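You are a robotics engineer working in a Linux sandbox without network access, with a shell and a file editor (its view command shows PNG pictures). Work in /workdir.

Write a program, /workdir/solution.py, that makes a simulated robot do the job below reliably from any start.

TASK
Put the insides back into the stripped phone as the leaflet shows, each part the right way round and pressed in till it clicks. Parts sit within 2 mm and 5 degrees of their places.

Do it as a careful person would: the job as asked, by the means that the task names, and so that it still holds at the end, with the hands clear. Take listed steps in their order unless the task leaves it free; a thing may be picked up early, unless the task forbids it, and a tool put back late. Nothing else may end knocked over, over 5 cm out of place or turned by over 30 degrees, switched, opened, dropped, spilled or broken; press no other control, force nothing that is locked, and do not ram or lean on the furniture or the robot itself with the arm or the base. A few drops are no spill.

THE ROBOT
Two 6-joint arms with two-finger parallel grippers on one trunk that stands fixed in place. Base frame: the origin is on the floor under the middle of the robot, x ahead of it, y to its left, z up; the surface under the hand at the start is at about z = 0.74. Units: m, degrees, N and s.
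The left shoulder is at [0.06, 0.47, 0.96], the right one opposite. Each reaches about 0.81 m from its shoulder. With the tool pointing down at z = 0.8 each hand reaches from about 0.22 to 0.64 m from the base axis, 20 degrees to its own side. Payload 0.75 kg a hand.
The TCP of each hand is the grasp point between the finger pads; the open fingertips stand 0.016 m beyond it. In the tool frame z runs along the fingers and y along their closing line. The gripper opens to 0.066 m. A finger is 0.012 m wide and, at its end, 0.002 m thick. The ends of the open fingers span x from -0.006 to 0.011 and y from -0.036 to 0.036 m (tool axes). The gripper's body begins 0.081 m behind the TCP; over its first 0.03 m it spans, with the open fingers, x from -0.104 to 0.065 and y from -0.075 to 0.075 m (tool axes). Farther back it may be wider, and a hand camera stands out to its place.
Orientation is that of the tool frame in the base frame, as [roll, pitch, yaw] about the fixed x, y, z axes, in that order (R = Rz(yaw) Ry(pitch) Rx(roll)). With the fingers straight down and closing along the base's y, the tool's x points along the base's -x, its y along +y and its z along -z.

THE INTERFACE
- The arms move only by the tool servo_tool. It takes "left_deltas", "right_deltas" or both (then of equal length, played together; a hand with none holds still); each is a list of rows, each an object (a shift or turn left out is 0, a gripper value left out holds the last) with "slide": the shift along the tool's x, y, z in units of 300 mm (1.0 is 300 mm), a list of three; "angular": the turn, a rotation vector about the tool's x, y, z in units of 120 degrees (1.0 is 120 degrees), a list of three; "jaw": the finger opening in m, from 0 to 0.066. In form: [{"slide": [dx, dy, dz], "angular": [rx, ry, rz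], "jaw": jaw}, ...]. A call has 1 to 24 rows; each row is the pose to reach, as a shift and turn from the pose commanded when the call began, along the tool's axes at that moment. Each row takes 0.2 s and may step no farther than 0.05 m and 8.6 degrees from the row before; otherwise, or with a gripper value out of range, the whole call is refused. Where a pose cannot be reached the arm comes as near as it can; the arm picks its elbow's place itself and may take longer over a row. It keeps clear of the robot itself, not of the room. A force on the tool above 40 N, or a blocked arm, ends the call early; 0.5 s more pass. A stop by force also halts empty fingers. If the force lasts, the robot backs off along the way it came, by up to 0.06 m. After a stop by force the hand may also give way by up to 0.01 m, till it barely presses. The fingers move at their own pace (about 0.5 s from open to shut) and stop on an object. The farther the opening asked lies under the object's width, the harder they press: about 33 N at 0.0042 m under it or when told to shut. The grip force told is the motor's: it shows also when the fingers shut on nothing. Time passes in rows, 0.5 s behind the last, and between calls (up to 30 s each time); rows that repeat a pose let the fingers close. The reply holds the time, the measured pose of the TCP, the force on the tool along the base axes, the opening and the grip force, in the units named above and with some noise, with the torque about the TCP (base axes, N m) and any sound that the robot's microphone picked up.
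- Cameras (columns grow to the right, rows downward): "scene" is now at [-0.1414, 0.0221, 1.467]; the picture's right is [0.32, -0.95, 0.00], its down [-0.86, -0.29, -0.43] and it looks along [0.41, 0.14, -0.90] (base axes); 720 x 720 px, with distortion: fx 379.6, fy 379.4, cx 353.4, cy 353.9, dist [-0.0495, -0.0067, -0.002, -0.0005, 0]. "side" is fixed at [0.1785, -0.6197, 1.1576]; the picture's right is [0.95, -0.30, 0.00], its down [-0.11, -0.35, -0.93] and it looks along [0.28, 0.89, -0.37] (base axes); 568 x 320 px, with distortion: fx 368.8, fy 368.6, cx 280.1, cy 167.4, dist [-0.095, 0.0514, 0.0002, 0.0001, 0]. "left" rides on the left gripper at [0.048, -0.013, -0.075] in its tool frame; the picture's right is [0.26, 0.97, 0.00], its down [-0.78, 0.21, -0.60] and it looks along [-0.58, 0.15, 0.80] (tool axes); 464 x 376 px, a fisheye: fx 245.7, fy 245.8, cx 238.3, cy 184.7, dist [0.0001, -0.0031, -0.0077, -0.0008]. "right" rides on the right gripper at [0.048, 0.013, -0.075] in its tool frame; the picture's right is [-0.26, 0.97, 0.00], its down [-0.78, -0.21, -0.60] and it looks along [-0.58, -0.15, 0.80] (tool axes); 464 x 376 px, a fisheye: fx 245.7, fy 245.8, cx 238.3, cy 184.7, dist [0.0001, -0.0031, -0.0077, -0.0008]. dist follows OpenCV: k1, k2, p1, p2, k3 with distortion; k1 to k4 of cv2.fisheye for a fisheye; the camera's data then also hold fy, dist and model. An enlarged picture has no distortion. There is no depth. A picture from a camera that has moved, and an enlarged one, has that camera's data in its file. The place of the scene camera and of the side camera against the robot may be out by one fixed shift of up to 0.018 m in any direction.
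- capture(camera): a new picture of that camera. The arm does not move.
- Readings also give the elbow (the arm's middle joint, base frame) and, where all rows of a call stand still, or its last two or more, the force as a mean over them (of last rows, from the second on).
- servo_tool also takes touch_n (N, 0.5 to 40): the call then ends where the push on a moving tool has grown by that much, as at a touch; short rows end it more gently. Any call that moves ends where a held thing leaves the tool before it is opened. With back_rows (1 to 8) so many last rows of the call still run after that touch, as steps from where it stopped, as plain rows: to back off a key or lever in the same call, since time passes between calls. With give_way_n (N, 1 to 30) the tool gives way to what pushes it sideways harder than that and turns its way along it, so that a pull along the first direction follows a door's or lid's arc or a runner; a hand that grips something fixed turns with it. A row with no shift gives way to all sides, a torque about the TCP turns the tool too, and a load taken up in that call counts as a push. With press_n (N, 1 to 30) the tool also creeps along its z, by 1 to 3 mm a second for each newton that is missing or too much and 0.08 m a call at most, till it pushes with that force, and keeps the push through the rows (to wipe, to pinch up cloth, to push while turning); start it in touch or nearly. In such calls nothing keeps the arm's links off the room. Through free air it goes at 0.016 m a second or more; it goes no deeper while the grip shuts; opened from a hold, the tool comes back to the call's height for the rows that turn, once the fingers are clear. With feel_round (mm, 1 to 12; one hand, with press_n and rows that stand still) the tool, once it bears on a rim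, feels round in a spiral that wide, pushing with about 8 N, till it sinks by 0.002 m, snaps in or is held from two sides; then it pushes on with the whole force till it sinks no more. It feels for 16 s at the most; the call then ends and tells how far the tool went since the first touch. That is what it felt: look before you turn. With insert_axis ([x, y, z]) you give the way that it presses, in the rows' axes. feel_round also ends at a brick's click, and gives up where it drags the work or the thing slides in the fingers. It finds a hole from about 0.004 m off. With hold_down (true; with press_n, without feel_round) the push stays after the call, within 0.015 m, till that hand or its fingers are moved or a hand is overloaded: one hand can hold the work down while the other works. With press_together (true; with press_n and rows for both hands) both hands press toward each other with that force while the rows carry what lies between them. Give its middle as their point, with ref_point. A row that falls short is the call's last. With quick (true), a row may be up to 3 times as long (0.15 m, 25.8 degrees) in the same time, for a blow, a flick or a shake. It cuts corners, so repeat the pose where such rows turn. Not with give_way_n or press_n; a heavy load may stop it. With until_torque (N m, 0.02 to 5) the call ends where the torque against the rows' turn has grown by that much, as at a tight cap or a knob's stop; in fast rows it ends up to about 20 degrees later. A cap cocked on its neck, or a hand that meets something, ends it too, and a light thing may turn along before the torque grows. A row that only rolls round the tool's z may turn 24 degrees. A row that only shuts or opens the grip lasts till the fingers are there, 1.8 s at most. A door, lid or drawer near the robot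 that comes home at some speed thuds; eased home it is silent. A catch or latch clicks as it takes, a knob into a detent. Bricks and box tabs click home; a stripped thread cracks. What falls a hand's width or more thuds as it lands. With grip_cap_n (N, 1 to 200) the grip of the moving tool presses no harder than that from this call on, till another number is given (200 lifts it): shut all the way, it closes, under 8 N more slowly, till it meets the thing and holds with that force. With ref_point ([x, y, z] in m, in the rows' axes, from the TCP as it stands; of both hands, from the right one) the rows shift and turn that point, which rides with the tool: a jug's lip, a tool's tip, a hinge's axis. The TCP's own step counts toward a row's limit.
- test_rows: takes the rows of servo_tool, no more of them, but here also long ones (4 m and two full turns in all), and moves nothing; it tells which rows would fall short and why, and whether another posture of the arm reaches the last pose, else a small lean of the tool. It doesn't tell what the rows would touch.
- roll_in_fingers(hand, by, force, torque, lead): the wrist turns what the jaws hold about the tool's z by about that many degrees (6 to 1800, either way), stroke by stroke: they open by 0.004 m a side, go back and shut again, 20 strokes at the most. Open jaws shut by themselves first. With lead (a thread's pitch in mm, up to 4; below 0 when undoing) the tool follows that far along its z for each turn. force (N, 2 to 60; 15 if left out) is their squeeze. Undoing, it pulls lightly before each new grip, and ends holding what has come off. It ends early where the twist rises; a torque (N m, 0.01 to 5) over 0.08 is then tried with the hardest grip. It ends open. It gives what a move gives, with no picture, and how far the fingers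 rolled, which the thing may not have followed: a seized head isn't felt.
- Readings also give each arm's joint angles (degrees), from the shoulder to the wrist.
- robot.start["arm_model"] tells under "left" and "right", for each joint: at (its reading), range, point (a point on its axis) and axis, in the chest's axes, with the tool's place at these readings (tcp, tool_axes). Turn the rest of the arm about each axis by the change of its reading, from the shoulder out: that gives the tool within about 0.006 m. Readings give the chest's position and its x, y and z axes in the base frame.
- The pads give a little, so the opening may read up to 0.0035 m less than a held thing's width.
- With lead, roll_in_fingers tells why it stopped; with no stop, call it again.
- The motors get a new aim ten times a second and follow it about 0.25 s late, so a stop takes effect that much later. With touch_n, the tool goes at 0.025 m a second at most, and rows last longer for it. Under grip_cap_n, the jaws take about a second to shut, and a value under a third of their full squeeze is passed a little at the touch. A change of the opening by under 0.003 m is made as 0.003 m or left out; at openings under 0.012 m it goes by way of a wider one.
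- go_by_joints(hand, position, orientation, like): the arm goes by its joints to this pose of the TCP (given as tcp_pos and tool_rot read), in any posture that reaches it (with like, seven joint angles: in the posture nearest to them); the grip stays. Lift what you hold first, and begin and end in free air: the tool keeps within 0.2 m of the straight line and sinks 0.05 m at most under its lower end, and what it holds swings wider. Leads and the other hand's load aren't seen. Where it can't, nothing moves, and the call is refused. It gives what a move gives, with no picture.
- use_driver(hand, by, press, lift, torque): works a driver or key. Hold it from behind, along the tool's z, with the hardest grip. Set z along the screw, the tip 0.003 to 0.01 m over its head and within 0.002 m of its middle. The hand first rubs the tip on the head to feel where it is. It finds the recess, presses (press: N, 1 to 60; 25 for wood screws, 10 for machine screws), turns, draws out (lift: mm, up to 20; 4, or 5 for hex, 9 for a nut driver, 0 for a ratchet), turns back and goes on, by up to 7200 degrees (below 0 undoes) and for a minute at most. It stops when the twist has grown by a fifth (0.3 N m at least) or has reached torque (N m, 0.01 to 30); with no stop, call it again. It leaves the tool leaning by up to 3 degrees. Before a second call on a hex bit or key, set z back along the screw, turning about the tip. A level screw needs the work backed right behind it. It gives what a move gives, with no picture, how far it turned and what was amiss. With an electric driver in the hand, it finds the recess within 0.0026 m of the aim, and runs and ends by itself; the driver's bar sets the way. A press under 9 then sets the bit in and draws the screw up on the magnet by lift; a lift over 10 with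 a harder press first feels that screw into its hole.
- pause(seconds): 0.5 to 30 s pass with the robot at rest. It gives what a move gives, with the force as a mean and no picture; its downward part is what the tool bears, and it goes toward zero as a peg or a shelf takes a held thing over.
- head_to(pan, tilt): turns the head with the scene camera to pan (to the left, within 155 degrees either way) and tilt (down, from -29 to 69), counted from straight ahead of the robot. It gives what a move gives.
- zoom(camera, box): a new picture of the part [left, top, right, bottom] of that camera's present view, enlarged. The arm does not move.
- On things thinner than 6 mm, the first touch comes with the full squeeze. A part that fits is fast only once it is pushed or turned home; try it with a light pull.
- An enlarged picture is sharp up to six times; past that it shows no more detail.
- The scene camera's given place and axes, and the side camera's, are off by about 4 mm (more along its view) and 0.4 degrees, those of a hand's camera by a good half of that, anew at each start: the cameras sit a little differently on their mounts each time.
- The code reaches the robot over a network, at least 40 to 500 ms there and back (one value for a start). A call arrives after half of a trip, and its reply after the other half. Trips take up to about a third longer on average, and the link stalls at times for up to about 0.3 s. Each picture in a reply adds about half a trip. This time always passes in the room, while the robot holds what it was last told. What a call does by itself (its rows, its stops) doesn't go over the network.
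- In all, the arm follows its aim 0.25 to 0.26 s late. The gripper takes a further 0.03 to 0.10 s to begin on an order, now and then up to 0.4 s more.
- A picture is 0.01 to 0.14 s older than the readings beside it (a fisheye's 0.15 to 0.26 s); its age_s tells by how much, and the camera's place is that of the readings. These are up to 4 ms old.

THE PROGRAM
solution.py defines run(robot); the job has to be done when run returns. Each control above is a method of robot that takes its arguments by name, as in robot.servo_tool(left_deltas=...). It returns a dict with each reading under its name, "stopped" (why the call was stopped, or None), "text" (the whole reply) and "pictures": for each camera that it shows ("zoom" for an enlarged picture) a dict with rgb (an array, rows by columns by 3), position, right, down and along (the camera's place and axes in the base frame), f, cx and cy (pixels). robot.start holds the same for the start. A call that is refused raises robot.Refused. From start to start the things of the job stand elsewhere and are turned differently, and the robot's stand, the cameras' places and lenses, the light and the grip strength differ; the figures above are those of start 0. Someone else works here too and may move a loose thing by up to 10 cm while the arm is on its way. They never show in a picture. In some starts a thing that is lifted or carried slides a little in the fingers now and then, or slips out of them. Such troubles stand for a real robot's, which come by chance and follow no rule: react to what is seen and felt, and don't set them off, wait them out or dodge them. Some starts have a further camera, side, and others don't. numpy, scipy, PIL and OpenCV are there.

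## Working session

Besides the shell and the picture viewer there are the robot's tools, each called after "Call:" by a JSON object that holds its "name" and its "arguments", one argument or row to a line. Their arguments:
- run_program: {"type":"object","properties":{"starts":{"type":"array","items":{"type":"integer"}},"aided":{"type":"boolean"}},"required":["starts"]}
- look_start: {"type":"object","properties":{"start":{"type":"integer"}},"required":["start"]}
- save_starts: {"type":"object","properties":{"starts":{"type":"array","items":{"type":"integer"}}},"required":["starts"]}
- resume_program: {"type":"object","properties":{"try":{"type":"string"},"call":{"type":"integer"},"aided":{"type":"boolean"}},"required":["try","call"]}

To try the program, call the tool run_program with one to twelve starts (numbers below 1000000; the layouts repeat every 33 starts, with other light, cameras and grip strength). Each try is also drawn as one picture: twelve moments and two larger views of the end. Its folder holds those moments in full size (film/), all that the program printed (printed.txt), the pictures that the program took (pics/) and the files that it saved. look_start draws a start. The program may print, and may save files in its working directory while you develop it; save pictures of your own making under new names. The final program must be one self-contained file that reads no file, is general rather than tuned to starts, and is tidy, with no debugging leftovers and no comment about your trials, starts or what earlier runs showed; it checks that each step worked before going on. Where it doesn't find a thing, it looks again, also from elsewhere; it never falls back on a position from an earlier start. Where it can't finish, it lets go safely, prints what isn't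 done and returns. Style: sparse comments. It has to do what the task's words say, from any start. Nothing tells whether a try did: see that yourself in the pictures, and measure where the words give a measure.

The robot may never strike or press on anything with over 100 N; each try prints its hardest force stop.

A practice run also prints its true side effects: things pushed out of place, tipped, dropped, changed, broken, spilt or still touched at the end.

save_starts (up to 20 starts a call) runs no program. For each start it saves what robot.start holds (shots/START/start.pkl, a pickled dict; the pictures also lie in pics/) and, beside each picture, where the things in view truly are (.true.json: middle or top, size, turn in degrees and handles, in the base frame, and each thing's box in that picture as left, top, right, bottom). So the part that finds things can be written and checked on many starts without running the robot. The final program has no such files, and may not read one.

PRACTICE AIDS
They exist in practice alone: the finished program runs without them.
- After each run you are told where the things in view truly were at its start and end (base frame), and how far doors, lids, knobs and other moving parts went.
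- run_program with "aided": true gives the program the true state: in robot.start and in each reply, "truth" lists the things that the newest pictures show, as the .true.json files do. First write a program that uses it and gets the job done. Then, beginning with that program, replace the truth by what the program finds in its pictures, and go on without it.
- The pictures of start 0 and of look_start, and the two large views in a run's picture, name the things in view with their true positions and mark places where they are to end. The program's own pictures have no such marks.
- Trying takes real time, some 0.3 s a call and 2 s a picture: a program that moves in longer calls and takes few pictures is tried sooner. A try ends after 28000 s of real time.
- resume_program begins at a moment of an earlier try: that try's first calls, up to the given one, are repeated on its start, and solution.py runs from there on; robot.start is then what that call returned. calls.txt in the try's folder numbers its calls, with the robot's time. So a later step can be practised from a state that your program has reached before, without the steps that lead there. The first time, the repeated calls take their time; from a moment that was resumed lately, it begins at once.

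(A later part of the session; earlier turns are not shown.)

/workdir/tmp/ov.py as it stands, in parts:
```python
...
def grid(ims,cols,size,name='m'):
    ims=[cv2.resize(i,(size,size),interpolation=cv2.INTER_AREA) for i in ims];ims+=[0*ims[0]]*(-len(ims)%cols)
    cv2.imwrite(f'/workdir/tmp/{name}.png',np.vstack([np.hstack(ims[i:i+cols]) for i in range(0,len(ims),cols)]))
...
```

```bash
cd /workdir && cat src/f_plan.py src/f_survey.py src/g_job.py
```

```text
def body(name):
    """A part's width, length and the height of its sides."""
    slab = SHAPES[name][0]
    return slab[2], slab[3], max(slab[6], 1.5)


def height(name):
    return max(slab[6] for slab in SHAPES[name])


def seat(name):
    return flat(*PLACES[name], COVERS.get(name, FLOOR))


def block(name, W):
    return W, *body(name)[:2], W[2, 3] + height(name)


# What the hand must keep out of, as (pose, width, length, top); the last stands for all behind the mat.
FIXTURES = [(flat(), 178, 100, RIBS), (flat(), 190, 112, -0.5), (flat(), 244, 26, -13), (flat(), 3000, 3000, MAT),
            *[(flat(0, 35.7 * side), 152, 2.6, RIM) for side in (-1, 1)],
            *[(flat(75 * side), 2.1, 74, RIM) for side in (-1, 1)], (flat(0, 650), 3000, 1000, 300)]


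def overlap(points, obstacles, margin):
    """How far points have to be raised to clear the obstacles; negative where there is room under them."""
    depth = -np.inf
    for T, w, h, top in obstacles:
        local = np.abs((points - T[:3, 3]) @ T[:3, :3])
        inside = (local[:, 0] < w / 2 + margin) & (local[:, 1] < h / 2 + margin)
        if inside.any():
            depth = max(depth, top - points[inside, 2].min())
    return depth


def hand_overlap(T, span, gap, obstacles):
    """The same for a hand at T whose fingers open by `gap` from `span`."""
    up, along, across = np.meshgrid([0, 1, 2, 4, 7, 12, 20, 30], np.linspace(0, 1, 7), np.linspace(0, 1, 4))
    inner, outer = span / 2 + 0.1 * up, (span + gap) / 2 + 1.6 + 0.47 * up
    points = np.stack([-5 - 0.19 * up + along * (10 + 0.54 * up), inner + across * (outer - inner), up], -1)
    fingers = np.vstack([points.reshape(-1, 3) * (1, side, 1) for side in (-1, 1)])
    palm = [(x, y, z) for x, half, z in ((108, 30, 97), (30, 75, 85), (-60, 75, 80)) for y in (-half, 0, half)]
    return max(overlap(apply(T, fingers), obstacles, 0.3), overlap(apply(T, palm), obstacles, 15) + 4)


class Grasp:
    """A way to hold a part; it leans away from the hand's camera, about the line of closing."""

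    def __init__(self, name, yaw, lean, share):
        w, h, self.top = body(name)
        self.name, self.lean = name, lean
        self.span, length = (h, w) if yaw % 180 == 0 else (w, h)
        self.offset = share * min(max(length / 2 - 6, 0), 20)
        corner = (self.offset + max(5 - lean / 6, 1), 0, 0)
        self.low = flat(yaw=yaw) @ pose(corner, rot((0, np.radians(lean), 0))) @ flat(-5)


class Move:
    """One hand's carrying of a part from `start` to `goal`, with a cost for how awkward it is."""

    def __init__(self, hand, grasp, start, goal, obstacles):
        self.hand, self.grasp, self.goal = hand, grasp, goal
        self.cost = (max(grasp.lean - 10, 0) / 18) ** 2 + (grasp.offset / 25) ** 2 + abs(grasp.lean - 10) / 100
        for W, leans in ((start, (0, 2)), (goal, (0, 2, 4, 7, 10, 14))):
            _, lean, q = hand.attainable(W @ grasp.low, spare=8, leans=leans)
            self.cost += lean * (0.25 + grasp.span / 100) + 5 * (abs(q[5]) > 2.85) + max(0.45 - abs(q[4]), 0) * 4
        best = grasp.top - 2.2
        wanted = hand_overlap(goal @ grasp.low, grasp.span, LET_GO, obstacles) + HEADROOM
        options = []
        for gap in (min(10, 66 - grasp.span), 5, 2.5):
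            lowest = hand_overlap(start @ grasp.low, grasp.span, gap, obstacles) + 0.2
            level = max(min(max(wanted, 0.3), best), lowest)
            cost = (10 - gap) / 20 + max(level - best, 0) ** 2 + 20 * (level > grasp.top - 0.5)
            options.append((cost + 0.1 * max(wanted - level, 0) ** 2, gap, level))
        cost, self.gap, level = min(options)
        self.cost += cost
        self.T = flat(z=level) @ grasp.low


def best_move(hands, name, start, goal, obstacles):
    moves = []
    for hand, yaw, share in itertools.product(hands, (0, 90, 180, 270), (0, 0.5, 1)):
        cost = np.inf
        for lean in range(0, 41, 5):
            try:
                moves.append(Move(hand, Grasp(name, yaw, lean, share), start, goal, obstacles))
            except Setback:
                continue
            if moves[-1].cost > cost:
                break
            cost = moves[-1].cost
    return min(moves, key=lambda move: move.cost, default=None)
def levelled(T):
    return flat(*T[:3, 3], yaw_of(T))


class Bench:
    """What lies where, in the phone's frame."""

    def __init__(self, robot):
        self.head = Head(robot)
        self.hands = [Hand(robot, "left"), Hand(robot, "right")]
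        self.rests, self.loose, self.seated = {}, {}, {}

    def park(self, hand):
        spot = flat(320, hand.shoulder[1], hand.shoulder[2] + 20)
        if norm((spot - hand.tip)[:3, 3]) > 30:
            hand.rise(CLEAR + 40)
            hand.step(hand.solve(spot) - hand.q)

    def find_phone(self):
        for x, y in ((480, 60), (480, -200), (480, 320), (700, 60)):
            guess = flat(x, y, 760)
            self.head.face(guess[:3, 3])
            rough, _ = sight(self.head, PHONE, guess, 220, turn=90)
            view = self.head.look(apply(rough, corners(240, 160)))
            P, score = max((sight(self.head, PHONE, levelled(rough) @ flat(yaw=yaw), 3, views=[view]) for yaw in (0, 180)),
                           key=lambda found: found[1])
            if score > 0.45:
                for eye in (self.head, *self.hands):
                    eye.frame = levelled(P)
                return
        raise Setback("the phone isn't to be seen")

    def survey(self):
        """Finds the rests, and the parts that lie squarely on them."""
        for hand in self.hands:
            self.park(hand)
        wide, found = self.head.look(corners(760, 420, PLATE)), []
        self.rests = {}
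        for rest, size in zip(RESTS, REST_SIZES):
            W, _ = sight(self.head, rest, flat(z=PLATE), 340, views=[wide], turn=90, slack=(1, 0.1))
            view = self.head.look(apply(W, corners(*np.add(size, 20))))
            W, score = sight(self.head, rest, W, 3, views=[view], slack=(3, 0.1))
            if score > 0.5:
                self.rests[rest] = W = levelled(W)
                found += [(*sight(self.head, PARTS[name], W @ flat(z=PEDESTAL - PLATE), size[1] / 2 - 20, views=[view],
                                  turn=(0, 90, 180, 270), slack=(0.1, 0.1), count=6), name)
                          for name in PLACES if name not in self.seated]
        taken = {}
        for W, score, name in sorted(found, key=lambda entry: -entry[1]):
            if score > 0.4 and name not in taken and all(norm((W - T)[:2, 3]) > 12 for T in taken.values()):
                taken[name] = levelled(W)
        self.loose.update(taken)

    def search(self, name, last):
        """Looks all over the bench for a part, beginning where it was last."""
        self.survey()
        tiles = [last[:2, 3]] + sorted(itertools.product(range(-300, 301, 150), (-150, 0, 150)),
                                       key=lambda tile: norm(tile - last[:2, 3]))
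        best = 0.4
        for tile in tiles if name not in self.loose else ():
            W, score = sight(self.head, PARTS[name], flat(*tile, -10), 85, turn=180, slack=(10, 3), count=6)
            if score > best and all(norm((W - T)[:2, 3]) > 6 for other, T in self.loose.items() if other != name):
                self.loose[name], best = levelled(W), score
            if best > 0.55:
                break
        if name not in self.loose:
            raise Setback("it isn't to be seen")

    def obstacles(self, name):
        plates = [(self.rests[rest], *size, PLATE) for rest, size in zip(RESTS, REST_SIZES) if rest in self.rests]
        return FIXTURES + plates + [block(other, W) for other, W in {**self.loose, **self.seated}.items() if other != name]

    def others(self, name=None):
        return [(PARTS[other], W) for other, W in self.seated.items() if other != name]

    def route(self, name):
        """The best next move: to the part's seat, or to a spot on the mat where the other hand can take it."""
        start, obstacles = self.loose[name], self.obstacles(name)
        goal = flat(z=DROP if name not in COVERS else 2.2) @ seat(name)
        best = best_move(self.hands, name, start, goal, obstacles)
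        cost = best.cost if best else np.inf
        for x, y in ((0, -150), (50, -150), (25, -105)):
            if cost < 2:
                break
            spot = flat(x, y, MAT)
            second = best_move(self.hands, name, spot, goal, obstacles)
            first = second and best_move(self.hands, name, start, flat(z=1) @ spot, obstacles)
            if first and first.cost + second.cost + 1.5 < cost:
                best, cost = first, first.cost + second.cost + 1.5
                first.then = second
        if not best:
            raise Setback("no hand can carry it")
        return best
ROUGH, NEAR, FINE = (1, 1, 1, 1.2, 1.2, 1.5), (0.5, 0.5, 0.35, 0.8, 0.8, 1), (0.17, 0.17, 0.35, 0.8, 0.8, 0.35)
SCALES = (0.92, 0.96, 1.0, 1.04, 1.09)
NAIL = np.array([5.0, 0, 0])


def near(T, U, distance, angle):
    return norm((T - U)[:2, 3]) < distance and np.degrees(norm(rotvec(inv(T) @ U))) < angle


class Job(Bench):
    def approach(self, hand, T):
        for other in self.hands:
            if other is not hand:
                self.park(other)
        if not hand.calibrated:
            hand.jaw(66)
            hand.travel(flat(z=CLEAR + 40 - T[2, 3]) @ T)
            hand.calibrate()
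            self.bearings(hand)
        hand.travel(T)

    def bearings(self, hand, others=()):
        """Corrects the hand's readings by the nearest of the phone and the rests."""
        marks = sorted([(PHONE, flat()), *self.rests.items()], key=lambda mark: norm((mark[1] - hand.place)[:2, 3]))
        for model, W in marks[:2]:
            seen, score = sight(hand, model, W, 35, others=[*self.others(), *others], slack=(10, 3), scales=(0.9, 1, 1.1))
            if score > 0.5:
                hand.correct(W @ inv(seen) @ hand.place)
                return True
        return False

    def fix(self, hand, name, W):
        """The same from close by, by the frame's edges round a part's seat; the part is at W."""
        views = [hand.look(corners(152, 74, RIBS)), hand.look(apply(seat(name), corners(*np.add(body(name)[:2], 30))))]
        seen, score = sight(hand, FRAME, flat(), 2.5, views, [*self.others(name), (PARTS[name], W)], slack=(5, 0.5))
        if score < 0.5:
            raise Setback("the phone's edges aren't where they should be")
        hand.correct(inv(seen) @ hand.place)

    def inspect(self, hand, name, W, radius, depth=10):
        """The part's pose; where it isn't as expected, it is sought farther off, turned and tilted."""
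        options = dict(others=self.others(name), scales=SCALES if depth > 2 else (1,), slack=(depth, 0.3))
        seen, score = sight(hand, PARTS[name], W, radius, **options)
        for radius, turn in ((8, 20), (35, 180)):
            if score < 0.52:
                options.update(scales=SCALES[::2], slack=(10, 10), turn=turn)
                seen, score = max((seen, score + 0.03), sight(hand, PARTS[name], W, radius, **options), key=lambda s: s[1])
        if score < 0.42:
            self.loose.pop(name, None)
            raise Setback("it isn't where it was")
        self.loose[name] = seen
        return seen

    def pick(self, name, move):
        """Takes the part and gives its pose in the tip's frame."""
        hand, planned = move.hand, self.loose[name]
        self.approach(hand, planned @ move.T)
        hand.jaw(move.grasp.span + move.gap)
        self.bearings(hand)
        W = self.inspect(hand, name, planned, 12)
        if not near(W, planned, 8, 8):
            raise Setback("it has moved")
        hand.go(flat(z=12) @ W @ move.T)
        hand.settle(flat(z=8) @ W @ move.T, ROUGH)
        W = self.inspect(hand, name, W, 4)
        if W[2, 3] < PEDESTAL - 4:
            hand.settle(flat(z=3) @ W @ move.T, ROUGH)
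            hand.feel()
            ground = min(apply(hand.place, finger(side, hand.width, 0))[:, 2].min() for side in (-1, 1))
            ray = (W - hand.camera)[:3, 3]
            W = self.inspect(hand, name, pose(ray * (ground - W[2, 3]) / ray[2]) @ W, 2, 0.03)
            hand.settle(W @ move.T, NEAR)
        else:
            hand.settle(W @ move.T, NEAR)
            W = self.inspect(hand, name, W, 2)
        held = inv(hand.place) @ W
        if not near(hand.place, W @ move.T, 3, 5):
            raise Setback("it has moved")
        hand.jaw(0)
        if abs(hand.width + 0.6 - move.grasp.span) > 2.5:
            hand.jaw(move.grasp.span + move.gap)
            raise Setback("the grip missed")
        hand.rise()
        return held

    def put(self, name, move, held):
        hand = move.hand
        hand.travel(move.goal @ inv(held))
        self.bearings(hand, [(PARTS[name], hand.place @ held)])
        if move.goal[2, 3] < 0:
            hand.go(flat(z=10) @ move.goal @ inv(held))
            hand.feel()
        else:
            hand.go(flat(z=10) @ self.release_pose(name, move, held))
            raised = 0
            for above, within in [(5, ROUGH), (1, NEAR)] + 5 * [(0, FINE)]:
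                if not hand.settle(flat(z=above + raised) @ self.release_pose(name, move, held), within, held[:3, 3]):
                    raised = (hand.place - self.release_pose(name, move, held))[2, 3] + 0.8
                held = inv(hand.place) @ self.inspect(hand, name, hand.place @ held, 2, 0.03)
                self.fix(hand, name, hand.place @ held)
                error = hand.error(hand.reading(flat(z=raised) @ self.release_pose(name, move, held)), held[:3, 3])
                if np.all(np.abs(error) < 1.3 * np.array(FINE)):
                    break
        self.loose[name] = levelled(hand.place @ held)
        hand.jaw(hand.width + LET_GO + 0.2)
        hand.rise()

    def release_pose(self, name, move, held):
        T = move.hand.attainable(move.goal @ inv(held), held[:3, 3], spare=2)[0]
        lowest = apply(T @ held, corners(*body(name)[:2]))[:, 2].min()
        fingers = hand_overlap(T, move.grasp.span, LET_GO, self.obstacles(name))
        return flat(z=max(move.goal[2, 3] - lowest, fingers + HEADROOM)) @ T

    def pressing_pose(self, name):
        """The hand that best presses a part, and its pose with the fingers' ends on the part's middle."""
        spot, options = flat(z=height(name) + 1) @ seat(name), []
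        for hand, yaw in itertools.product(self.hands, (0, 90, 180, 270)):
            try:
                T, lean, q = hand.attainable(spot @ flat(yaw=yaw) @ pose(R=rot((0, 0.17, 0))) @ pose(-NAIL), NAIL, 18)
            except Setback:
                continue
            if hand_overlap(flat(z=0.5) @ T, 0, 0, self.obstacles(name)) < 0 and abs(q[5]) < 2.85:
                options.append((lean / 10 + np.abs(q - hand.q) @ (3, 1, 1, 0.3, 0.3, 0.3), hand, T))
        if not options:
            raise Setback("no hand can press it")
        return min(options, key=lambda option: option[0])[1:]

    def press(self, name):
        hand, T = self.pressing_pose(name)
        self.approach(hand, T)
        hand.jaw(66)
        self.bearings(hand, [(PARTS[name], seat(name))])
        hand.go(flat(z=14) @ T)
        hand.settle(flat(z=9) @ T, ROUGH, NAIL)
        self.fix(hand, name, seat(name))
        if not near(self.inspect(hand, name, flat(z=1) @ seat(name), 4, 0.03), seat(name), 1.3, 5):
            raise Setback("it lies beside its seat")
        hand.jaw(0)
        clicked = hand.push(T, NAIL)
        hand.rise(T[2, 3] + 14)
        if not clicked:
            raise Setback("it didn't click")
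        self.seated[name] = seat(name)
        del self.loose[name]

    def recover(self):
        """Lifts the hands, and sets down on the mat whatever one still holds."""
        for hand in self.hands:
            try:
                hand.rise()
                if hand.width > 5 and hand.squeeze > 5:
                    spot = pose((25, -120, MAT + 15), hand.place[:3, :3])
                    hand.travel(spot)
                    hand.go(spot)
                    hand.feel()
                    hand.jaw(hand.width + 8)
                    hand.rise()
            except Setback as trouble:
                print(f"{hand.hand} hand: {trouble}")

    def fit(self, name):
        last = flat()
        for _ in range(12):
            try:
                if name not in self.loose:
                    self.search(name, last)
                last = self.loose[name]
                if near(last, seat(name), 1.3, 5):
                    self.press(name)
                    return True
                move = self.route(name)
                held = self.pick(name, move)
                try:
                    self.put(name, move, held)
                except Setback:
                    last = move.hand.place
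                    self.loose.pop(name, None)
                    raise
            except Setback as trouble:
                print(f"{name}: {trouble}")
                self.recover()
        return False
```

```bash
cd /workdir && cat dev/dbg.py dev/x4.py sy.sh tmp/ov.py tmp/ov2.py tmp/pl.py tmp/lib.py; ls runs | tail -20; ls runs/027_start0 | head -30
```

```text
import pickle,time
np.set_printoptions(precision=2,suppress=True,linewidth=200)
LOG=[];NPIC=[0];T0=time.time()
def save(): pickle.dump(LOG,open('log.pkl','wb'))
def tw(T): return twist(T)*[1,1,1,57.3,57.3,57.3]
NAMES={**{id(m):n for n,m in PARTS.items()},id(PHONE):'phone',id(FRAME):'frame',id(RESTS[0]):'long',id(RESTS[1]):'short'}
def say(*a): LINES.append(' '.join(str(x) for x in a));open('say.txt','a').write(LINES[-1]+'\n')
LINES=[]
_vi=View.__init__
def vi(self,p):
    _vi(self,p);NPIC[0]+=1;self.n=NPIC[0];cv2.imwrite(f'v{self.n:03d}.png',self.rgb[...,::-1])
View.__init__=vi
_sight=sight
def sight(eye,model,W,radius,views=None,others=(),**o):
    views=views or [eye.look(apply(W, corners(*[1.5 * model.radius + 2 * radius + 8] * 2)))]
    U,s=_sight(eye,model,W,radius,views,others,**o);back=inv(eye.camera);n=NAMES.get(id(model),'?')
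    for view in views: LOG.append(dict(n=view.n,first=views[0].n,name=n,f=view.f,c=view.centre,T=back@U,W=W,U=U,score=s,cam=eye.camera,eye=getattr(eye,'hand','head'),tip=getattr(eye,'tip',None),mount=getattr(eye,'mount',None),w=getattr(eye,'width',0),radius=radius,o=o,others=[(NAMES.get(id(m)),back@T) for m,T in others]))
    d=tw(inv(W)@U)
    if hasattr(eye,'place') and model.radius>60: d[:3]=apply(U@inv(W),eye.place[:3,3])-eye.place[:3,3]
    say(f'    v{views[0].n} {LOG[-1]["eye"][0]} {n[:6]} r{radius:.0f} s{s:.2f}',d)
    return U,s
def truth(r,n):
    t={t['name']:t for t in r['truth']}[{'battery':'phone battery','phone':'stripped phone frame'}.get(n,n)]
    return flat(*np.array(t['centre'][:2])*1000,t['foot_top_z'][0]*1000,t['yaw'])
NCALL=[0]
def wrapm(cls,n,before=None,after=None):
    f=getattr(cls,n)
    def g(self,*a,**k):
        if before: before(self,*a)
        r=f(self,*a,**k)
        if after: after(self,r,*a)
        return r
    setattr(cls,n,g)
def _rd(self,r,reply):
    NCALL[0]+=1
    x=[l for l in reply.get('text','').split('\n') if l.startswith('heard')]
    if x or reply.get('stopped'): say('  !! call',NCALL[0],'t',reply['t'],x,(reply.get('stopped') or '')[:60],round(self.width,1))
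wrapm(Arm,'read',after=_rd)
PUSH=[None]
def _cmd(self,r,aim,wanted):
    if PUSH[0] is not None and not wanted.any(): say('      F',self.force,'at',apply(self.place,PUSH[0][1])-apply(*PUSH[0]))
wrapm(Arm,'command',after=_cmd)
wrapm(Hand,'push',lambda s,T,p:PUSH.__setitem__(0,(T,p)),lambda s,r,*a:(PUSH.__setitem__(0,None),say('  == click',r)))
N0=[0]
wrapm(Hand,'settle',lambda s,*a:N0.__setitem__(0,NCALL[0]),lambda s,r,T,w,p=(0,0,0):NCALL[0]-N0[0]>14 and say('   settle',NCALL[0]-N0[0],s.error(s.reading(T),p)))
wrapm(Hand,'jaw',after=lambda s,r,o:o==0 and s.width>2 and say('  grip',round(s.width,1),s.squeeze))
wrapm(Hand,'feel',after=lambda s,r,*a:say('  feel',s.place[:3,3]))
wrapm(Hand,'calibrate',after=lambda s,r:say('  calib',s.calibrated,s.mount[:3,3]))
def ms(m): return f'{m.hand.hand[0]} yaw{yaw_of(m.T):.0f} lean{m.grasp.lean} off{m.grasp.offset:.0f} h{(m.T-m.grasp.low)[2,3]:.1f} gap{m.gap:.0f} cost{m.cost:.1f} to {m.goal[:3,3]}'
wrapm(Job,'pick',lambda s,n,m:say('## PICK',n,ms(m),'t',m.hand.reply['t'],'real',round(time.time()-T0)),lambda s,r,n,m:say('  held',tw(m.T@r)))
wrapm(Job,'put',after=lambda s,r,n,m,h:say('  == released',tw(inv(seat(n))@s.loose[n])))
wrapm(Job,'press',lambda s,n:say('  PRESS'))
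_print=print
def print(*a): say('>>>>',*a)
def photos(J,names):
    H=J.hands[0];J.park(J.hands[1]);H.jaw(66)
    for yaw,lean,x,y in ((0,10,-50,0),(90,10,-45,20),(180,20,-60,0),(270,15,-45,-15),(270,10,55,-15),(0,5,40,0),(180,25,45,0)):
        H.travel(flat(x,y,25,yaw)@pose(R=rot((0,np.radians(lean),0))));J.bearings(H);say('PHOTO')
        V=[H.look(corners(152,74,RIBS))]+[H.look(apply(flat(a),corners(55,74,RIBS))) for a in (-50,50)]
        H.correct(inv(sight(H,FRAME,flat(),2.5,V,J.others(),slack=(5,1))[0])@H.place)
        for n in names:
            if abs(PLACES[n][0]-x)<65: sight(H,PARTS[n],seat(n),1.5,others=J.others(n),slack=(2,.1))
def run(robot):
    J=Job(robot)
    try:
        for h in J.hands: J.park(h)
        J.find_phone();J.survey()
        for n in PLACES:
            if not J.fit(n): break
            if n=='battery': photos(J,J.seated)
            if n=='board shield': photos(J,COVERS)
    finally: save();_print(len(J.seated),'seated; setbacks',sum('>>>>' in l for l in LINES),'real',round(time.time()-T0))
#!/bin/sh
# sy.sh RUN N : last N lines of say.txt
grep -v ' h ' /workdir/runs/$1/say.txt | sed 's/  */ /g;s/\[ /[/g;s/ \]/]/g' | tail -n $2 | cut -c1-140
from lib import *
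MOD={**PARTS,'phone':PHONE,'frame':FRAME,'long':RESTS[0],'short':RESTS[1]}
def rd(r): return glob.glob(f'/workdir/runs/{r}*')[0]
def load(r): return [dict(l,d=rd(r)) for l in pickle.load(open(rd(r)+'/log.pkl','rb')) if 'n' in l]
def view(l):
    v=View(dict(rgb=cv2.imread(f"{l['d']}/v{l['n']:03d}.png")[...,::-1],f=l['f'],cx=l['c'][0],cy=l['c'][1]))
    if l['mount'] is not None:
        for side in (-1,1): v.cover(apply(inv(l['mount']),np.vstack([finger(side,l['w'],up) for up in (0,65)])),2+.003*v.f)
    return v
def oth(l): return [(MOD[n],T) for n,T in l['others']]
def grid(ims,cols,size,name='m'):
    ims=[cv2.resize(i,(size,size),interpolation=cv2.INTER_AREA) for i in ims];ims+=[0*ims[0]]*(-len(ims)%cols)
    cv2.imwrite(f'/workdir/tmp/{name}.png',np.vstack([np.hstack(ims[i:i+cols]) for i in range(0,len(ims),cols)]))
def pic(l,T=None,k=1):
    v=view(l);T=l['T'] if T is None else T;v.rgb=(255*(v.rgb/255)**.7).astype(np.uint8)
    im=draw(v,MOD[l['name']].visible(T,oth(l)),T,k);cv2.putText(im,f"{l['n']} {l['name']} {l['score']:.2f}",(4,14),0,.5,(0,255,255));return im
if __name__=='__main__':
    L={l['n']:l for l in load(sys.argv[1])};ns=list(map(int,sys.argv[2:]))
    grid([pic(L[n]) for n in ns],min(3,len(ns)),464)
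from ov import *
ims=[]
for a in sys.argv[1:]:
    r,ns=a.split(':');L={l['n']:l for l in load(r)};ims+=[pic(L[int(n)]) for n in ns.split(',')]
grid(ims,min(3,len(ims)),420)
from sv import *
import time
def bench(s):
    B=Bench(Rb(s));P,A,C=layout(s)
    for h in B.hands: h.frame=P
    B.loose=trueparts(s);B.rests={RESTS[0]:flat(z=-8.3)@inv(P)@A,RESTS[1]:flat(z=-8.3)@inv(P)@C}
    return B
def ms(m): return f'{m.hand.hand[0]}{yaw_of(m.T):.0f}/{m.grasp.lean}/{m.grasp.offset:.0f}={m.cost:.1f}'+('>'+ms(m.then) if hasattr(m,'then') else '')
if __name__=='__main__':
 for s in map(int,sys.argv[1:]):
    B=bench(s);o='';t=time.time()
    for n in PLACES:
        try: o+=f' {n[:2]}{n.split()[-1][:2]}:'+ms(B.route(n))
        except Setback: o+=f' {n}:NONE'
        del B.loose[n];B.seated[n]=seat(n)
    print(s,round(time.time()-t),o)
import pickle,glob,sys
for _f in sorted(glob.glob('/workdir/src/*.py')): exec(open(_f).read())
from mont import mont
from plot import plot
np.set_printoptions(precision=2,suppress=True,linewidth=200)
def campic(p): return pose(np.array(p['position'])*1000,Rotation.from_matrix(np.c_[p['right'],p['down'],p['along']]).as_matrix())
def draw(v,E,T,k=1,im=None):
    if im is None: im=cv2.resize(np.ascontiguousarray(v.rgb[...,::-1]),None,fx=k,fy=k)
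    s=Scan(v,E,T,.5)
    if len(s.index):
      w=s.nearest(s.shift(T)[0],.12)[1]
      for u,ww in zip(s.uv,w): cv2.circle(im,tuple((((u+.5)*k-.5)*16).astype(int)),12,(0,255,0) if ww>.2 else (0,0,255),-1,cv2.LINE_AA,4)
    return im
def tw(T): return twist(T)*[1,1,1,57.3,57.3,57.3]
class Rb:
    def __init__(s,n): s.start=pickle.load(open(f'/workdir/shots/{n}/start.pkl','rb'))
014_start0
015_start0
016_start0
017_start0
018_start0
019_start0
020_start0
021_start0
022_start0
023_start0
024_start16
024_start17
024_start4
025_start0
026_start0
026_start3
026_start4
027_start0
027_start3
027_start4
calls.txt
film
film.png
log.pkl
pics
printed.txt
say.txt
solution.py
v001.png
v002.png
v003.png
v004.png
v005.png
v006.png
v007.png
v008.png
v009.png
v010.png
v011.png
v012.png
v013.png
v014.png
v015.png
v016.png
v017.png
v018.png
v019.png
v020.png
v021.png
v022.png
```

```bash
cd /workdir && grep -n '>>>>' runs/027_start*/say.txt | cut -c1-200; grep -v ' h ' runs/027_start0/say.txt | sed 's/  */ /g;s/\[ /[/g;s/ \]/]/g' | head -70 | cut -c1-140
```

```text
runs/027_start0/say.txt:45:>>>> main board: stopped (left hand): the held thing left the tool; the commanded pose is now the measured one
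runs/027_start0/say.txt:80:>>>> main board: it has moved
runs/027_start0/say.txt:282:>>>> vibration motor: the grip missed
runs/027_start0/say.txt:287:>>>> vibration motor: it found no way there; nothing moved
runs/027_start0/say.txt:300:>>>> vibration motor: stopped (left hand): the held thing left the tool; the commanded pose is now the measured one
runs/027_start0/say.txt:324:>>>> vibration motor: the grip missed
runs/027_start0/say.txt:330:>>>> vibration motor: the grip missed
runs/027_start3/say.txt:43:>>>> main board: the grip missed
runs/027_start3/say.txt:477:>>>> speaker cover: the grip missed
runs/027_start4/say.txt:486:>>>> speaker cover: it lies beside its seat
## PICK main board l yaw90 lean10 off0 h-0.2 gap10 cost0.0 to [-45. -9.5 5.9] t 1.1 real 21
 calib True [-43.83 -12.53 92.94]
 v8 l long r35 s0.96 [-4.88 2.08 -10.51 -1.55 1.23 -1.74]
 v9 l long r35 s0.95 [-0.18 -0.19 0.42 -0.07 -0.11 -0.03]
 v10 l main b r12 s0.75 [-0.56 0.5 -0.2 0.18 0.06 0.18]
 v11 l main b r4 s0.70 [0.26 -0.18 -0.03 -0. -0.02 -0.12]
 v12 l main b r2 s0.70 [0.03 -0.02 0.02 -0.08 -0.01 -0.03]
 grip 33.3 12.6
 held [-0.46 -0.13 -0. -0.61 0.03 -0.07]
 v13 l phone r35 s0.80 [-2.16 3.42 -0.52 0.28 0.27 0.15]
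 !! call 25 t 38.9 [] stopped (left hand): the held thing left the tool; the comma 18.9
>>>> main board: stopped (left hand): the held thing left the tool; the commanded pose is now the measured one
## PICK main board l yaw90 lean10 off0 h-0.2 gap10 cost0.0 to [-45. -9.5 5.9] t 44.7 real 63
 v18 l phone r35 s0.82 [-0.07 -0.24 0.14 -0.04 -0.03 0.04]
 v19 l main b r12 s0.75 [-2.33 9.17 -11.35 -0.05 0.17 0.04]
>>>> main board: it has moved
 PRESS
 v20 l phone r35 s0.83 [-0.26 -0.12 0.19 0.06 0.02 0.]
 v21 l frame r2 s0.95 [0.28 -0.04 0.04 0.12 -0.02 -0.]
 v23 l main b r4 s0.69 [0.08 -0.09 0.01 0. 0.05 0.34]
 F [0. -1.5 11.] at [0.49 0.99 0.15]
 F [-0.5 1. 12.] at [0.47 1.09 0.25]
 !! call 48 t 78.4 ['heard: snap'] 0.0
 F [2.9 -0.1 18.5] at [-0.06 0.72 -0.84]
 F [-1.4 0.4 7.5] at [-0.08 0.62 -0.95]
 == click True
## PICK charging board l yaw180 lean15 off0 h-0.2 gap10 cost0.1 to [67. 0. 5.9] t 80.8 real 83
 v24 l short r35 s0.95 [0.04 1.67 1.42 1.05 0.21 -0.02]
 v25 l chargi r12 s0.72 [-0.4 -0.62 -0.45 0.15 0.16 -0.04]
 v26 l chargi r4 s0.72 [0.26 -0.13 0.69 -0. -0.1 0.02]
 v27 l chargi r2 s0.69 [0.03 0.08 0.21 0.04 -0.17 0.02]
 grip 53.4 13.1
 held [-0.13 -0.07 -0.1 -0.65 0.14 -0.04]
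 v28 l phone r35 s0.90 [0.82 -0.55 -4. -0.21 -0.17 -0.12]
 v29 l chargi r2 s0.66 [0.02 -0.11 0. 0.09 -0.05 -0.01]
 v30 l frame r2 s0.96 [0.27 -0.22 0.47 -0.27 -0.08 0.04]
 v32 l chargi r2 s0.63 [-0.08 0.29 0. 0.01 -0.17 -0.04]
 v33 l frame r2 s0.95 [-0.06 0. 0.19 0.05 0.01 -0.03]
 settle 18 [0.11 -0.11 -0.23 0.16 0.15 -0.04]
 v35 l chargi r2 s0.66 [0.1 -0.21 0. -0. -0.13 0.03]
 v36 l frame r2 s0.96 [-0.02 0.06 -0.04 -0. -0.05 -0.]
 v38 l chargi r2 s0.65 [-0.02 -0.01 0. 0.02 -0.15 -0.02]
 v39 l frame r2 s0.95 [-0.13 -0.19 -0.15 -0. 0.04 -0.03]
 == released [0.07 0.16 3.74 0. 0. 0.07]
 PRESS
 v41 l phone r35 s0.86 [-0.68 0.96 0.66 0.2 -0.01 0.18]
 v42 l frame r2 s0.94 [0.1 -0.14 -0.16 -0.23 0.07 0.03]
 v44 l chargi r4 s0.65 [-0.02 0.2 -0. 0. 0.02 0.05]
 F [1.4 -1.3 5.2] at [-0.24 -0.26 0.46]
 !! call 120 t 150.5 ['heard: snap'] 0.0
 F [2.9 -1.5 9.1] at [-0.28 -0.86 -0.83]
 F [-0.9 1.5 3.6] at [-0.16 -0.91 -0.92]
 == click True
## PICK front camera l yaw0 lean10 off0 h1.1 gap10 cost0.0 to [-68.5 -22. 5.9] t 152.8 real 152
 v45 l long r35 s0.93 [0.82 -3.88 1.94 -0.63 0.49 0.1]
 v46 l front r12 s0.72 [-0.04 0.65 0.46 0.05 0.07 0.19]
 v47 l front r4 s0.66 [-0.17 0.45 -0.11 0.03 0. -0.06]
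 v48 l front r2 s0.67 [0.14 -0.19 0.03 0.11 0.01 0.01]
 grip 15.4 12.8
 held [0.19 0.19 0.08 0.06 0.66 0.04]
 v49 l phone r35 s0.79 [-2.2 3.81 0.38 0.56 0.22 -0.02]
 v50 l front r2 s0.69 [-0.97 -0.29 -0.01 0.01 -0.17 0.49]
 v51 l frame r2 s0.81 [-0.28 -0.01 0.05 -0.15 0.04 0.16]
 v53 l front r2 s0.71 [0.51 0.19 0. 0.03 -0.04 -0.04]
 v54 l frame r2 s0.86 [-0.05 0.04 0.26 -0.02 -0.03 -0.01]
 settle 24 [-0.02 -0.01 -0.11 -0.04 -0.42 -0.22]
 v56 l front r2 s0.70 [-0.01 -0.27 0. 0.03 0.02 -0.18]
 v57 l frame r2 s0.85 [0.02 -0. -0.06 -0.02 0.04 0.01]
 v59 l front r2 s0.70 [0.03 0.38 0. 0.02 -0.02 0.04]
 v60 l frame r2 s0.85 [0.12 -0.52 0.02 -0. 0.04 0.03]
```

View /workdir/start0/pics/000_scene.png

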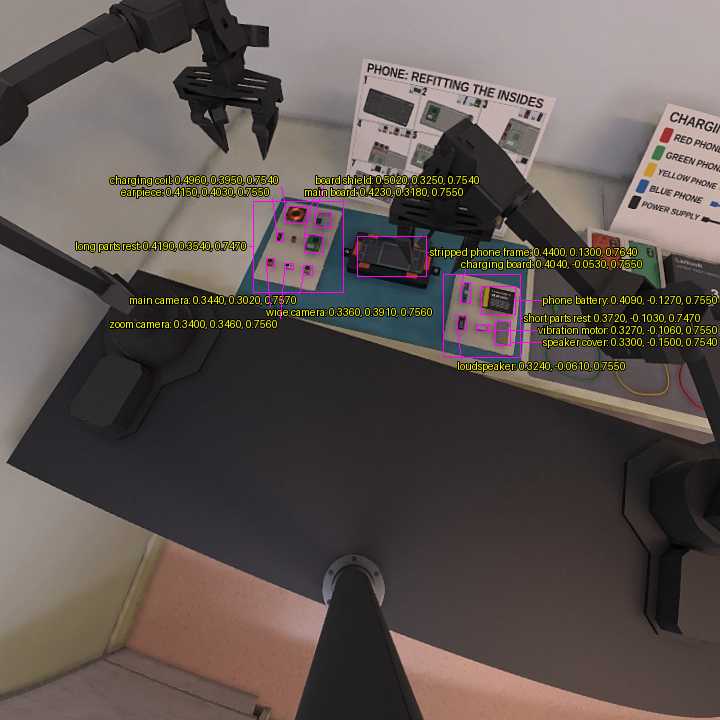

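```bash
cd /workdir && sed -n 255,345p runs/027_start0/say.txt | grep -v ' h ' | sed 's/  */ /g;s/\[ /[/g;s/ \]/]/g' | cut -c1-140; echo; sed -n 30,50p runs/027_start3/say.txt | grep -v ' h ' | sed 's/  */ /g;s/\[ /[/g;s/ \]/]/g' | cut -c1-140;  echo; sed -n 455,490p runs/027_start3/say.txt | grep -v ' h ' | sed 's/  */ /g;s/\[ /[/g;s/ \]/]/g' | cut -c1-140; sed -n 25,50p runs/027_start0/calls.txt | cut -c1-220
```

```text
 == released [0.21 0.09 3.25 0. 0. 0.22]
 PRESS
 v164 l phone r35 s0.79 [-0.17 -0.28 -0.85 0.21 -0.49 -0.05]
 v165 l frame r2 s0.88 [0.01 0.32 0.54 -0.29 0.39 0.04]
 v167 l zoom c r4 s0.78 [0.19 -0.09 -0. -0.02 0.2 -0.08]
 F [-2. 1.7 6.9] at [0.57 0.27 0.08]
 !! call 537 t 551.4 ['heard: snap'] 0.0
 F [1.5 -1.4 10.1] at [-0.03 0.12 -1.03]
 F [-2.8 2.2 0.1] at [-0.67 -0.71 -0.41]
 == click True
## PICK vibration motor l yaw90 lean15 off0 h0.3 gap10 cost0.1 to [0. -150. -19.] t 554.6 real 469
 v168 l short r35 s0.91 [1.57 1.63 1.2 1.18 -0.44 -0.21]
 v169 l vibrat r12 s0.83 [0.11 0.26 0.87 0.06 0.2 0.32]
 v170 l vibrat r4 s0.86 [0.19 0.16 -0.1 -0.08 0.2 -0.05]
 v171 l vibrat r2 s0.82 [-0.61 -0.03 -0.08 0.05 0.1 -0.01]
 grip 12.2 12.0
 held [-0.92 -0.21 -0.11 0.43 0.48 -0.49]
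 v172 l phone r35 s0.47 [-2.47 -6.08 -5.06 0.35 -0.71 -1.01]
 v173 l short r35 s0.93 [-0.42 -2.91 2.31 -1.27 -0.29 -0.44]
 feel [2.24 -151.9 -21.38]
 == released [-51.68 -168.8 -26.1 0. 0. 0.18]
## PICK vibration motor l yaw180 lean10 off0 h3.3 gap10 cost24.6 to [53. 19. 5.9] t 592.6 real 498
 v174 l phone r35 s0.72 [0.36 0.66 -5.15 0.36 -0.07 -0.1]
 v175 l vibrat r12 s0.86 [1.22 1.42 2.39 0. -0.17 0.53]
 v176 l vibrat r4 s0.84 [0.54 -0.71 -0.03 0.01 -0.24 -0.08]
 feel [4.95 -149.04 -18.95]
 v177 l vibrat r2 s0.87 [-0.08 -0.3 -0.01 0.02 -0.36 -0.02]
>>>> vibration motor: the grip missed
## PICK vibration motor l yaw-90 lean10 off0 h1.1 gap10 cost0.0 to [53. 19. 5.9] t 617.2 real 512
 v178 l phone r35 s0.69 [-3.09 6.37 -0.21 -0.19 -0.65 -0.46]
 v179 l vibrat r12 s0.88 [0.46 -2.59 -0.39 -0.17 -0.02 0.83]
 v180 l vibrat r4 s0.56 [2.03 -2. -1.99 0.07 -0.25 -0.38]
>>>> vibration motor: it found no way there; nothing moved
## PICK vibration motor l yaw0 lean5 off0 h2.5 gap10 cost1.8 to [53. 19. 5.9] t 631.4 real 520
 v181 l phone r35 s0.68 [1.03 -2.92 -1.61 1.02 1.61 0.61]
 v182 l vibrat r12 s0.88 [-2.01 2.39 4.86 0.07 0.38 -0.35]
 v183 l vibrat r4 s0.90 [-0.16 0.53 -0.08 0.21 0.43 0.19]
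 feel [4.49 -150.5 -16.03]
 v184 l vibrat r2 s0.88 [0.19 0.31 -0.02 -0.09 0.63 -0.07]
 grip 23.0 13.2
 held [-0.35 0.4 -0.1 0.46 0.2 0.25]
 v185 l phone r35 s0.87 [0.69 -3.04 3.16 0.18 0.01 0.5]
 v186 l vibrat r2 s0.85 [0.37 -0.36 -0. -0. 0.23 -0.04]
 v187 l frame r2 s0.98 [-0.44 0.81 0.15 -1.04 -0.04 0.13]
 !! call 641 t 662.3 [] stopped (left hand): the held thing left the tool; the comma 10.2
>>>> vibration motor: stopped (left hand): the held thing left the tool; the commanded pose is now the measured one
## PICK vibration motor l yaw-90 lean10 off0 h11.4 gap10 cost125.8 to [53. 19. 5.9] t 668.6 real 564
 v193 l phone r35 s0.81 [0.33 1.03 -0.79 1. -0.41 -0.06]
 v194 l vibrat r12 s0.82 [1.05 -6.89 7.39 -0.17 -0.36 0.1]
 v195 l vibrat r4 s0.82 [0.24 -0.41 -1.06 -0.01 -0.44 -0.02]
 settle 18 [0.19 -0.12 0.3 0.34 -0.03 0.4]
 v196 l vibrat r2 s0.76 [0.37 0.18 -0.1 -0.01 -0.43 0.]
>>>> vibration motor: the grip missed
## PICK vibration motor l yaw0 lean5 off0 h3.5 gap2 cost25.9 to [53. 19. 5.9] t 709.3 real 584
 v197 l phone r35 s0.80 [0.02 -1.69 0.32 -0.1 0.42 -0.06]
 v198 l vibrat r12 s0.89 [-0.76 1.49 2.39 0.16 0.39 0.12]
 v199 l vibrat r4 s0.88 [-0.46 0.2 -0.18 0.13 0.47 0.17]
 v200 l vibrat r2 s0.87 [-0.04 -0.01 0.31 -0.21 0.38 0.14]
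>>>> vibration motor: the grip missed
 PRESS
 v201 l phone r35 s0.82 [0.07 1.85 0.46 -0.8 0.01 0.43]
 v202 l frame r2 s0.89 [-0.18 1.04 0.16 -0.18 -0.09 0.47]
 v204 l vibrat r4 s0.86 [0.13 0.06 -0.01 0.2 0.24 2.96]
 F [-4.8 4. 4.6] at [-0.79 -0.45 -0.05]
 !! call 712 t 748.5 ['heard: snap'] 0.0
 F [2.5 -3.3 9.1] at [-0.68 -0.23 -0.96]
 F [0.1 -0.7 6.8] at [-0.58 -0.14 -1.16]
 == click True
## PICK loudspeaker l yaw-90 lean10 off0 h1.1 gap10 cost0.0 to [53. -15. 5.9] t 750.9 real 613
 v205 l short r35 s0.94 [0.42 0.81 3.15 1.08 -0.19 -0.61]
 v206 l loudsp r12 s0.79 [0.18 -0.16 0.29 -0.1 -0.22 0.02]
 v207 l loudsp r4 s0.77 [0.24 -0.14 0.12 -0.18 -0.28 -0.1]
 v208 l loudsp r2 s0.78 [0.12 -0.11 -0.23 -0.08 -0.21 0.05]
 grip 12.2 12.1

## PICK main board l yaw90 lean10 off0 h-0.2 gap10 cost0.0 to [-45. -9.5 5.9] t 1.3 real 22
 calib False [-43.84 -13.36 93.02]
 v8 l long r35 s0.96 [-7.35 -7.12 -4.76 1.25 0.01 -0.19]
 v9 l long r35 s0.95 [-0.02 0.09 0.34 0.02 -0. -0.1]
 v10 l main b r12 s0.80 [-0.14 0.17 -0.14 0.14 0.05 -0.]
 v11 l main b r4 s0.75 [0. -0.18 0.35 0.01 -0.02 -0.01]
 feel [-171.8 -2.16 -22.7]
 v12 l main b r2 s0.18 [1.3 0.24 -0. 0.03 0.09 0.14]
 v13 l main b r8 s0.75 [1.66 -4.24 12.26 -0.04 0.01 -0.04]
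>>>> main board: the grip missed
## PICK main board l yaw90 lean10 off0 h-0.2 gap10 cost0.0 to [-45. -9.5 5.9] t 48.1 real 47
 calib True [-45.19 -12.88 88.38]
 v16 l long r35 s0.96 [-0.47 -2.68 -4.47 -0.05 0.02 0.2]
 v17 l long r35 s0.95 [0.05 -0.13 0.28 -0.01 -0.05 -0.04]
 v18 l main b r12 s0.79 [-0.43 0.31 -0.34 0.13 0.06 0.17]
 v19 l main b r4 s0.72 [-0.15 0.19 0.62 -0.05 -0.04 -0.06]
 feel [-173. -2.01 -18.34]

 F [3.5 -3.9 15.7] at [0.95 1.17 -0.84]
 F [2. -0.2 7.2] at [0.86 1.09 -0.55]
 == click True
## PICK speaker cover r yaw0 lean10 off0 h-0.7 gap10 cost0.1 to [50. -150. -19.] t 995.8 real 1015
 v353 r short r35 s0.95 [4.01 -0.91 7.13 -1.31 -0.13 0.09]
 v354 r speake r12 s0.86 [0.35 0.2 -0.1 -0.19 0.31 0.12]
 v355 r speake r4 s0.84 [-0.18 0.29 0.18 -0.19 0.17 -0.07]
 v356 r speake r2 s0.82 [0.11 0.14 0.14 -0.15 -0.02 -0.1]
 grip 55.2 12.7
 held [0.47 -0.26 -0.07 -0.18 0.03 0.08]
 v357 r phone r35 s0.61 [-1.08 -1.62 0.83 -0.4 0.25 0.1]
 feel [46.37 -151.31 -18.05]
 == released [-11.57 -151.56 -24.89 0. 0. 0.24]
## PICK speaker cover l yaw180 lean10 off3 h-0.7 gap10 cost0.0 to [60. 0. 8.8] t 1244.7 real 1038
 v358 l phone r35 s0.77 [0.46 0.36 -2.85 0.49 -1.04 0.12]
 v359 l speake r12 s0.83 [-0.82 -1.84 0.25 -0.14 -0.02 -0.57]
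 v360 l speake r4 s0.79 [0.72 0.36 0.19 -0.16 0.1 -0.]
 feel [47.55 -152.04 -15.71]
 v361 l speake r2 s0.74 [0.26 0.32 -0.01 -0.04 -0.56 0.05]
 settle 25 [0.02 0.2 -0.72 0.1 0.58 0.06]
 !! call 1292 t 1314.8 [] stopped in row 2 (left hand): the held thing left the tool; 30.1
 grip 30.1 0.1
>>>> speaker cover: the grip missed
## PICK speaker cover l yaw180 lean10 off0 h-0.7 gap10 cost0.0 to [60. 0. 8.8] t 1317.7 real 1062
 v362 l phone r35 s0.81 [0.16 0.4 -0.41 0.17 0.03 0.01]
 v363 l speake r12 s0.82 [2.02 4.89 -0.27 -0.02 0.07 1.69]
 v364 l speake r4 s0.76 [0.64 0.28 -0.01 -0.14 0.19 -0.02]
 feel [54.95 -146.68 -15.61]
 v365 l speake r2 s0.67 [0.14 0.51 -0.01 -0. -0.47 -0.01]
 settle 25 [-0.2 0.6 -0.34 0.43 -0.14 0.18]
 grip 55.2 12.2
 held [-0.61 -0.18 -0.32 0.16 0.43 0.16]
 v366 l phone r35 s0.77 [-0.25 -1.37 2.92 0.02 0.97 0.13]
 v367 l speake r2 s0.72 [0.31 0.53 0. 0.01 0.44 -0.05]
 v368 l frame r2 s0.87 [-0.37 0.5 0.02 -0.54 -0.16 0.12]
 v370 l speake r2 s0.67 [-0.17 -0.17 -0.01 0.03 -0.1 -0.01]
25 28.2 s go_by_joints
26 29.0 s go_by_joints
27 29.8 s go_by_joints
28 30.5 s go_by_joints
29 31.6 s pause
30 31.6 s zoom
31 33.2 s servo_tool
32 34.0 s go_by_joints
33 34.9 s go_by_joints
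34 36.1 s go_by_joints
35 37.1 s pause
36 37.2 s zoom
37 38.3 s go_by_joints
38 38.9 s go_by_joints
39 39.7 s go_by_joints
40 40.5 s go_by_joints
41 41.2 s go_by_joints
42 42.0 s go_by_joints
43 42.9 s go_by_joints
44 44.7 s go_by_joints
45 44.7 s zoom
46 46.3 s zoom
47 51.4 s zoom
48 53.6 s zoom
49 58.9 s go_by_joints
50 60.2 s servo_tool
```

```bash
cd /workdir/tmp && python3 -c "
from ov import *
ims=[cv2.imread(f'/workdir/runs/027_start0/v{n:03d}.png') for n in (12,13,14,19)]
ims=[(255*(i/255)**.7).astype(np.uint8) for i in ims]
grid(ims,2,464)"
```

```text
(no output)
```

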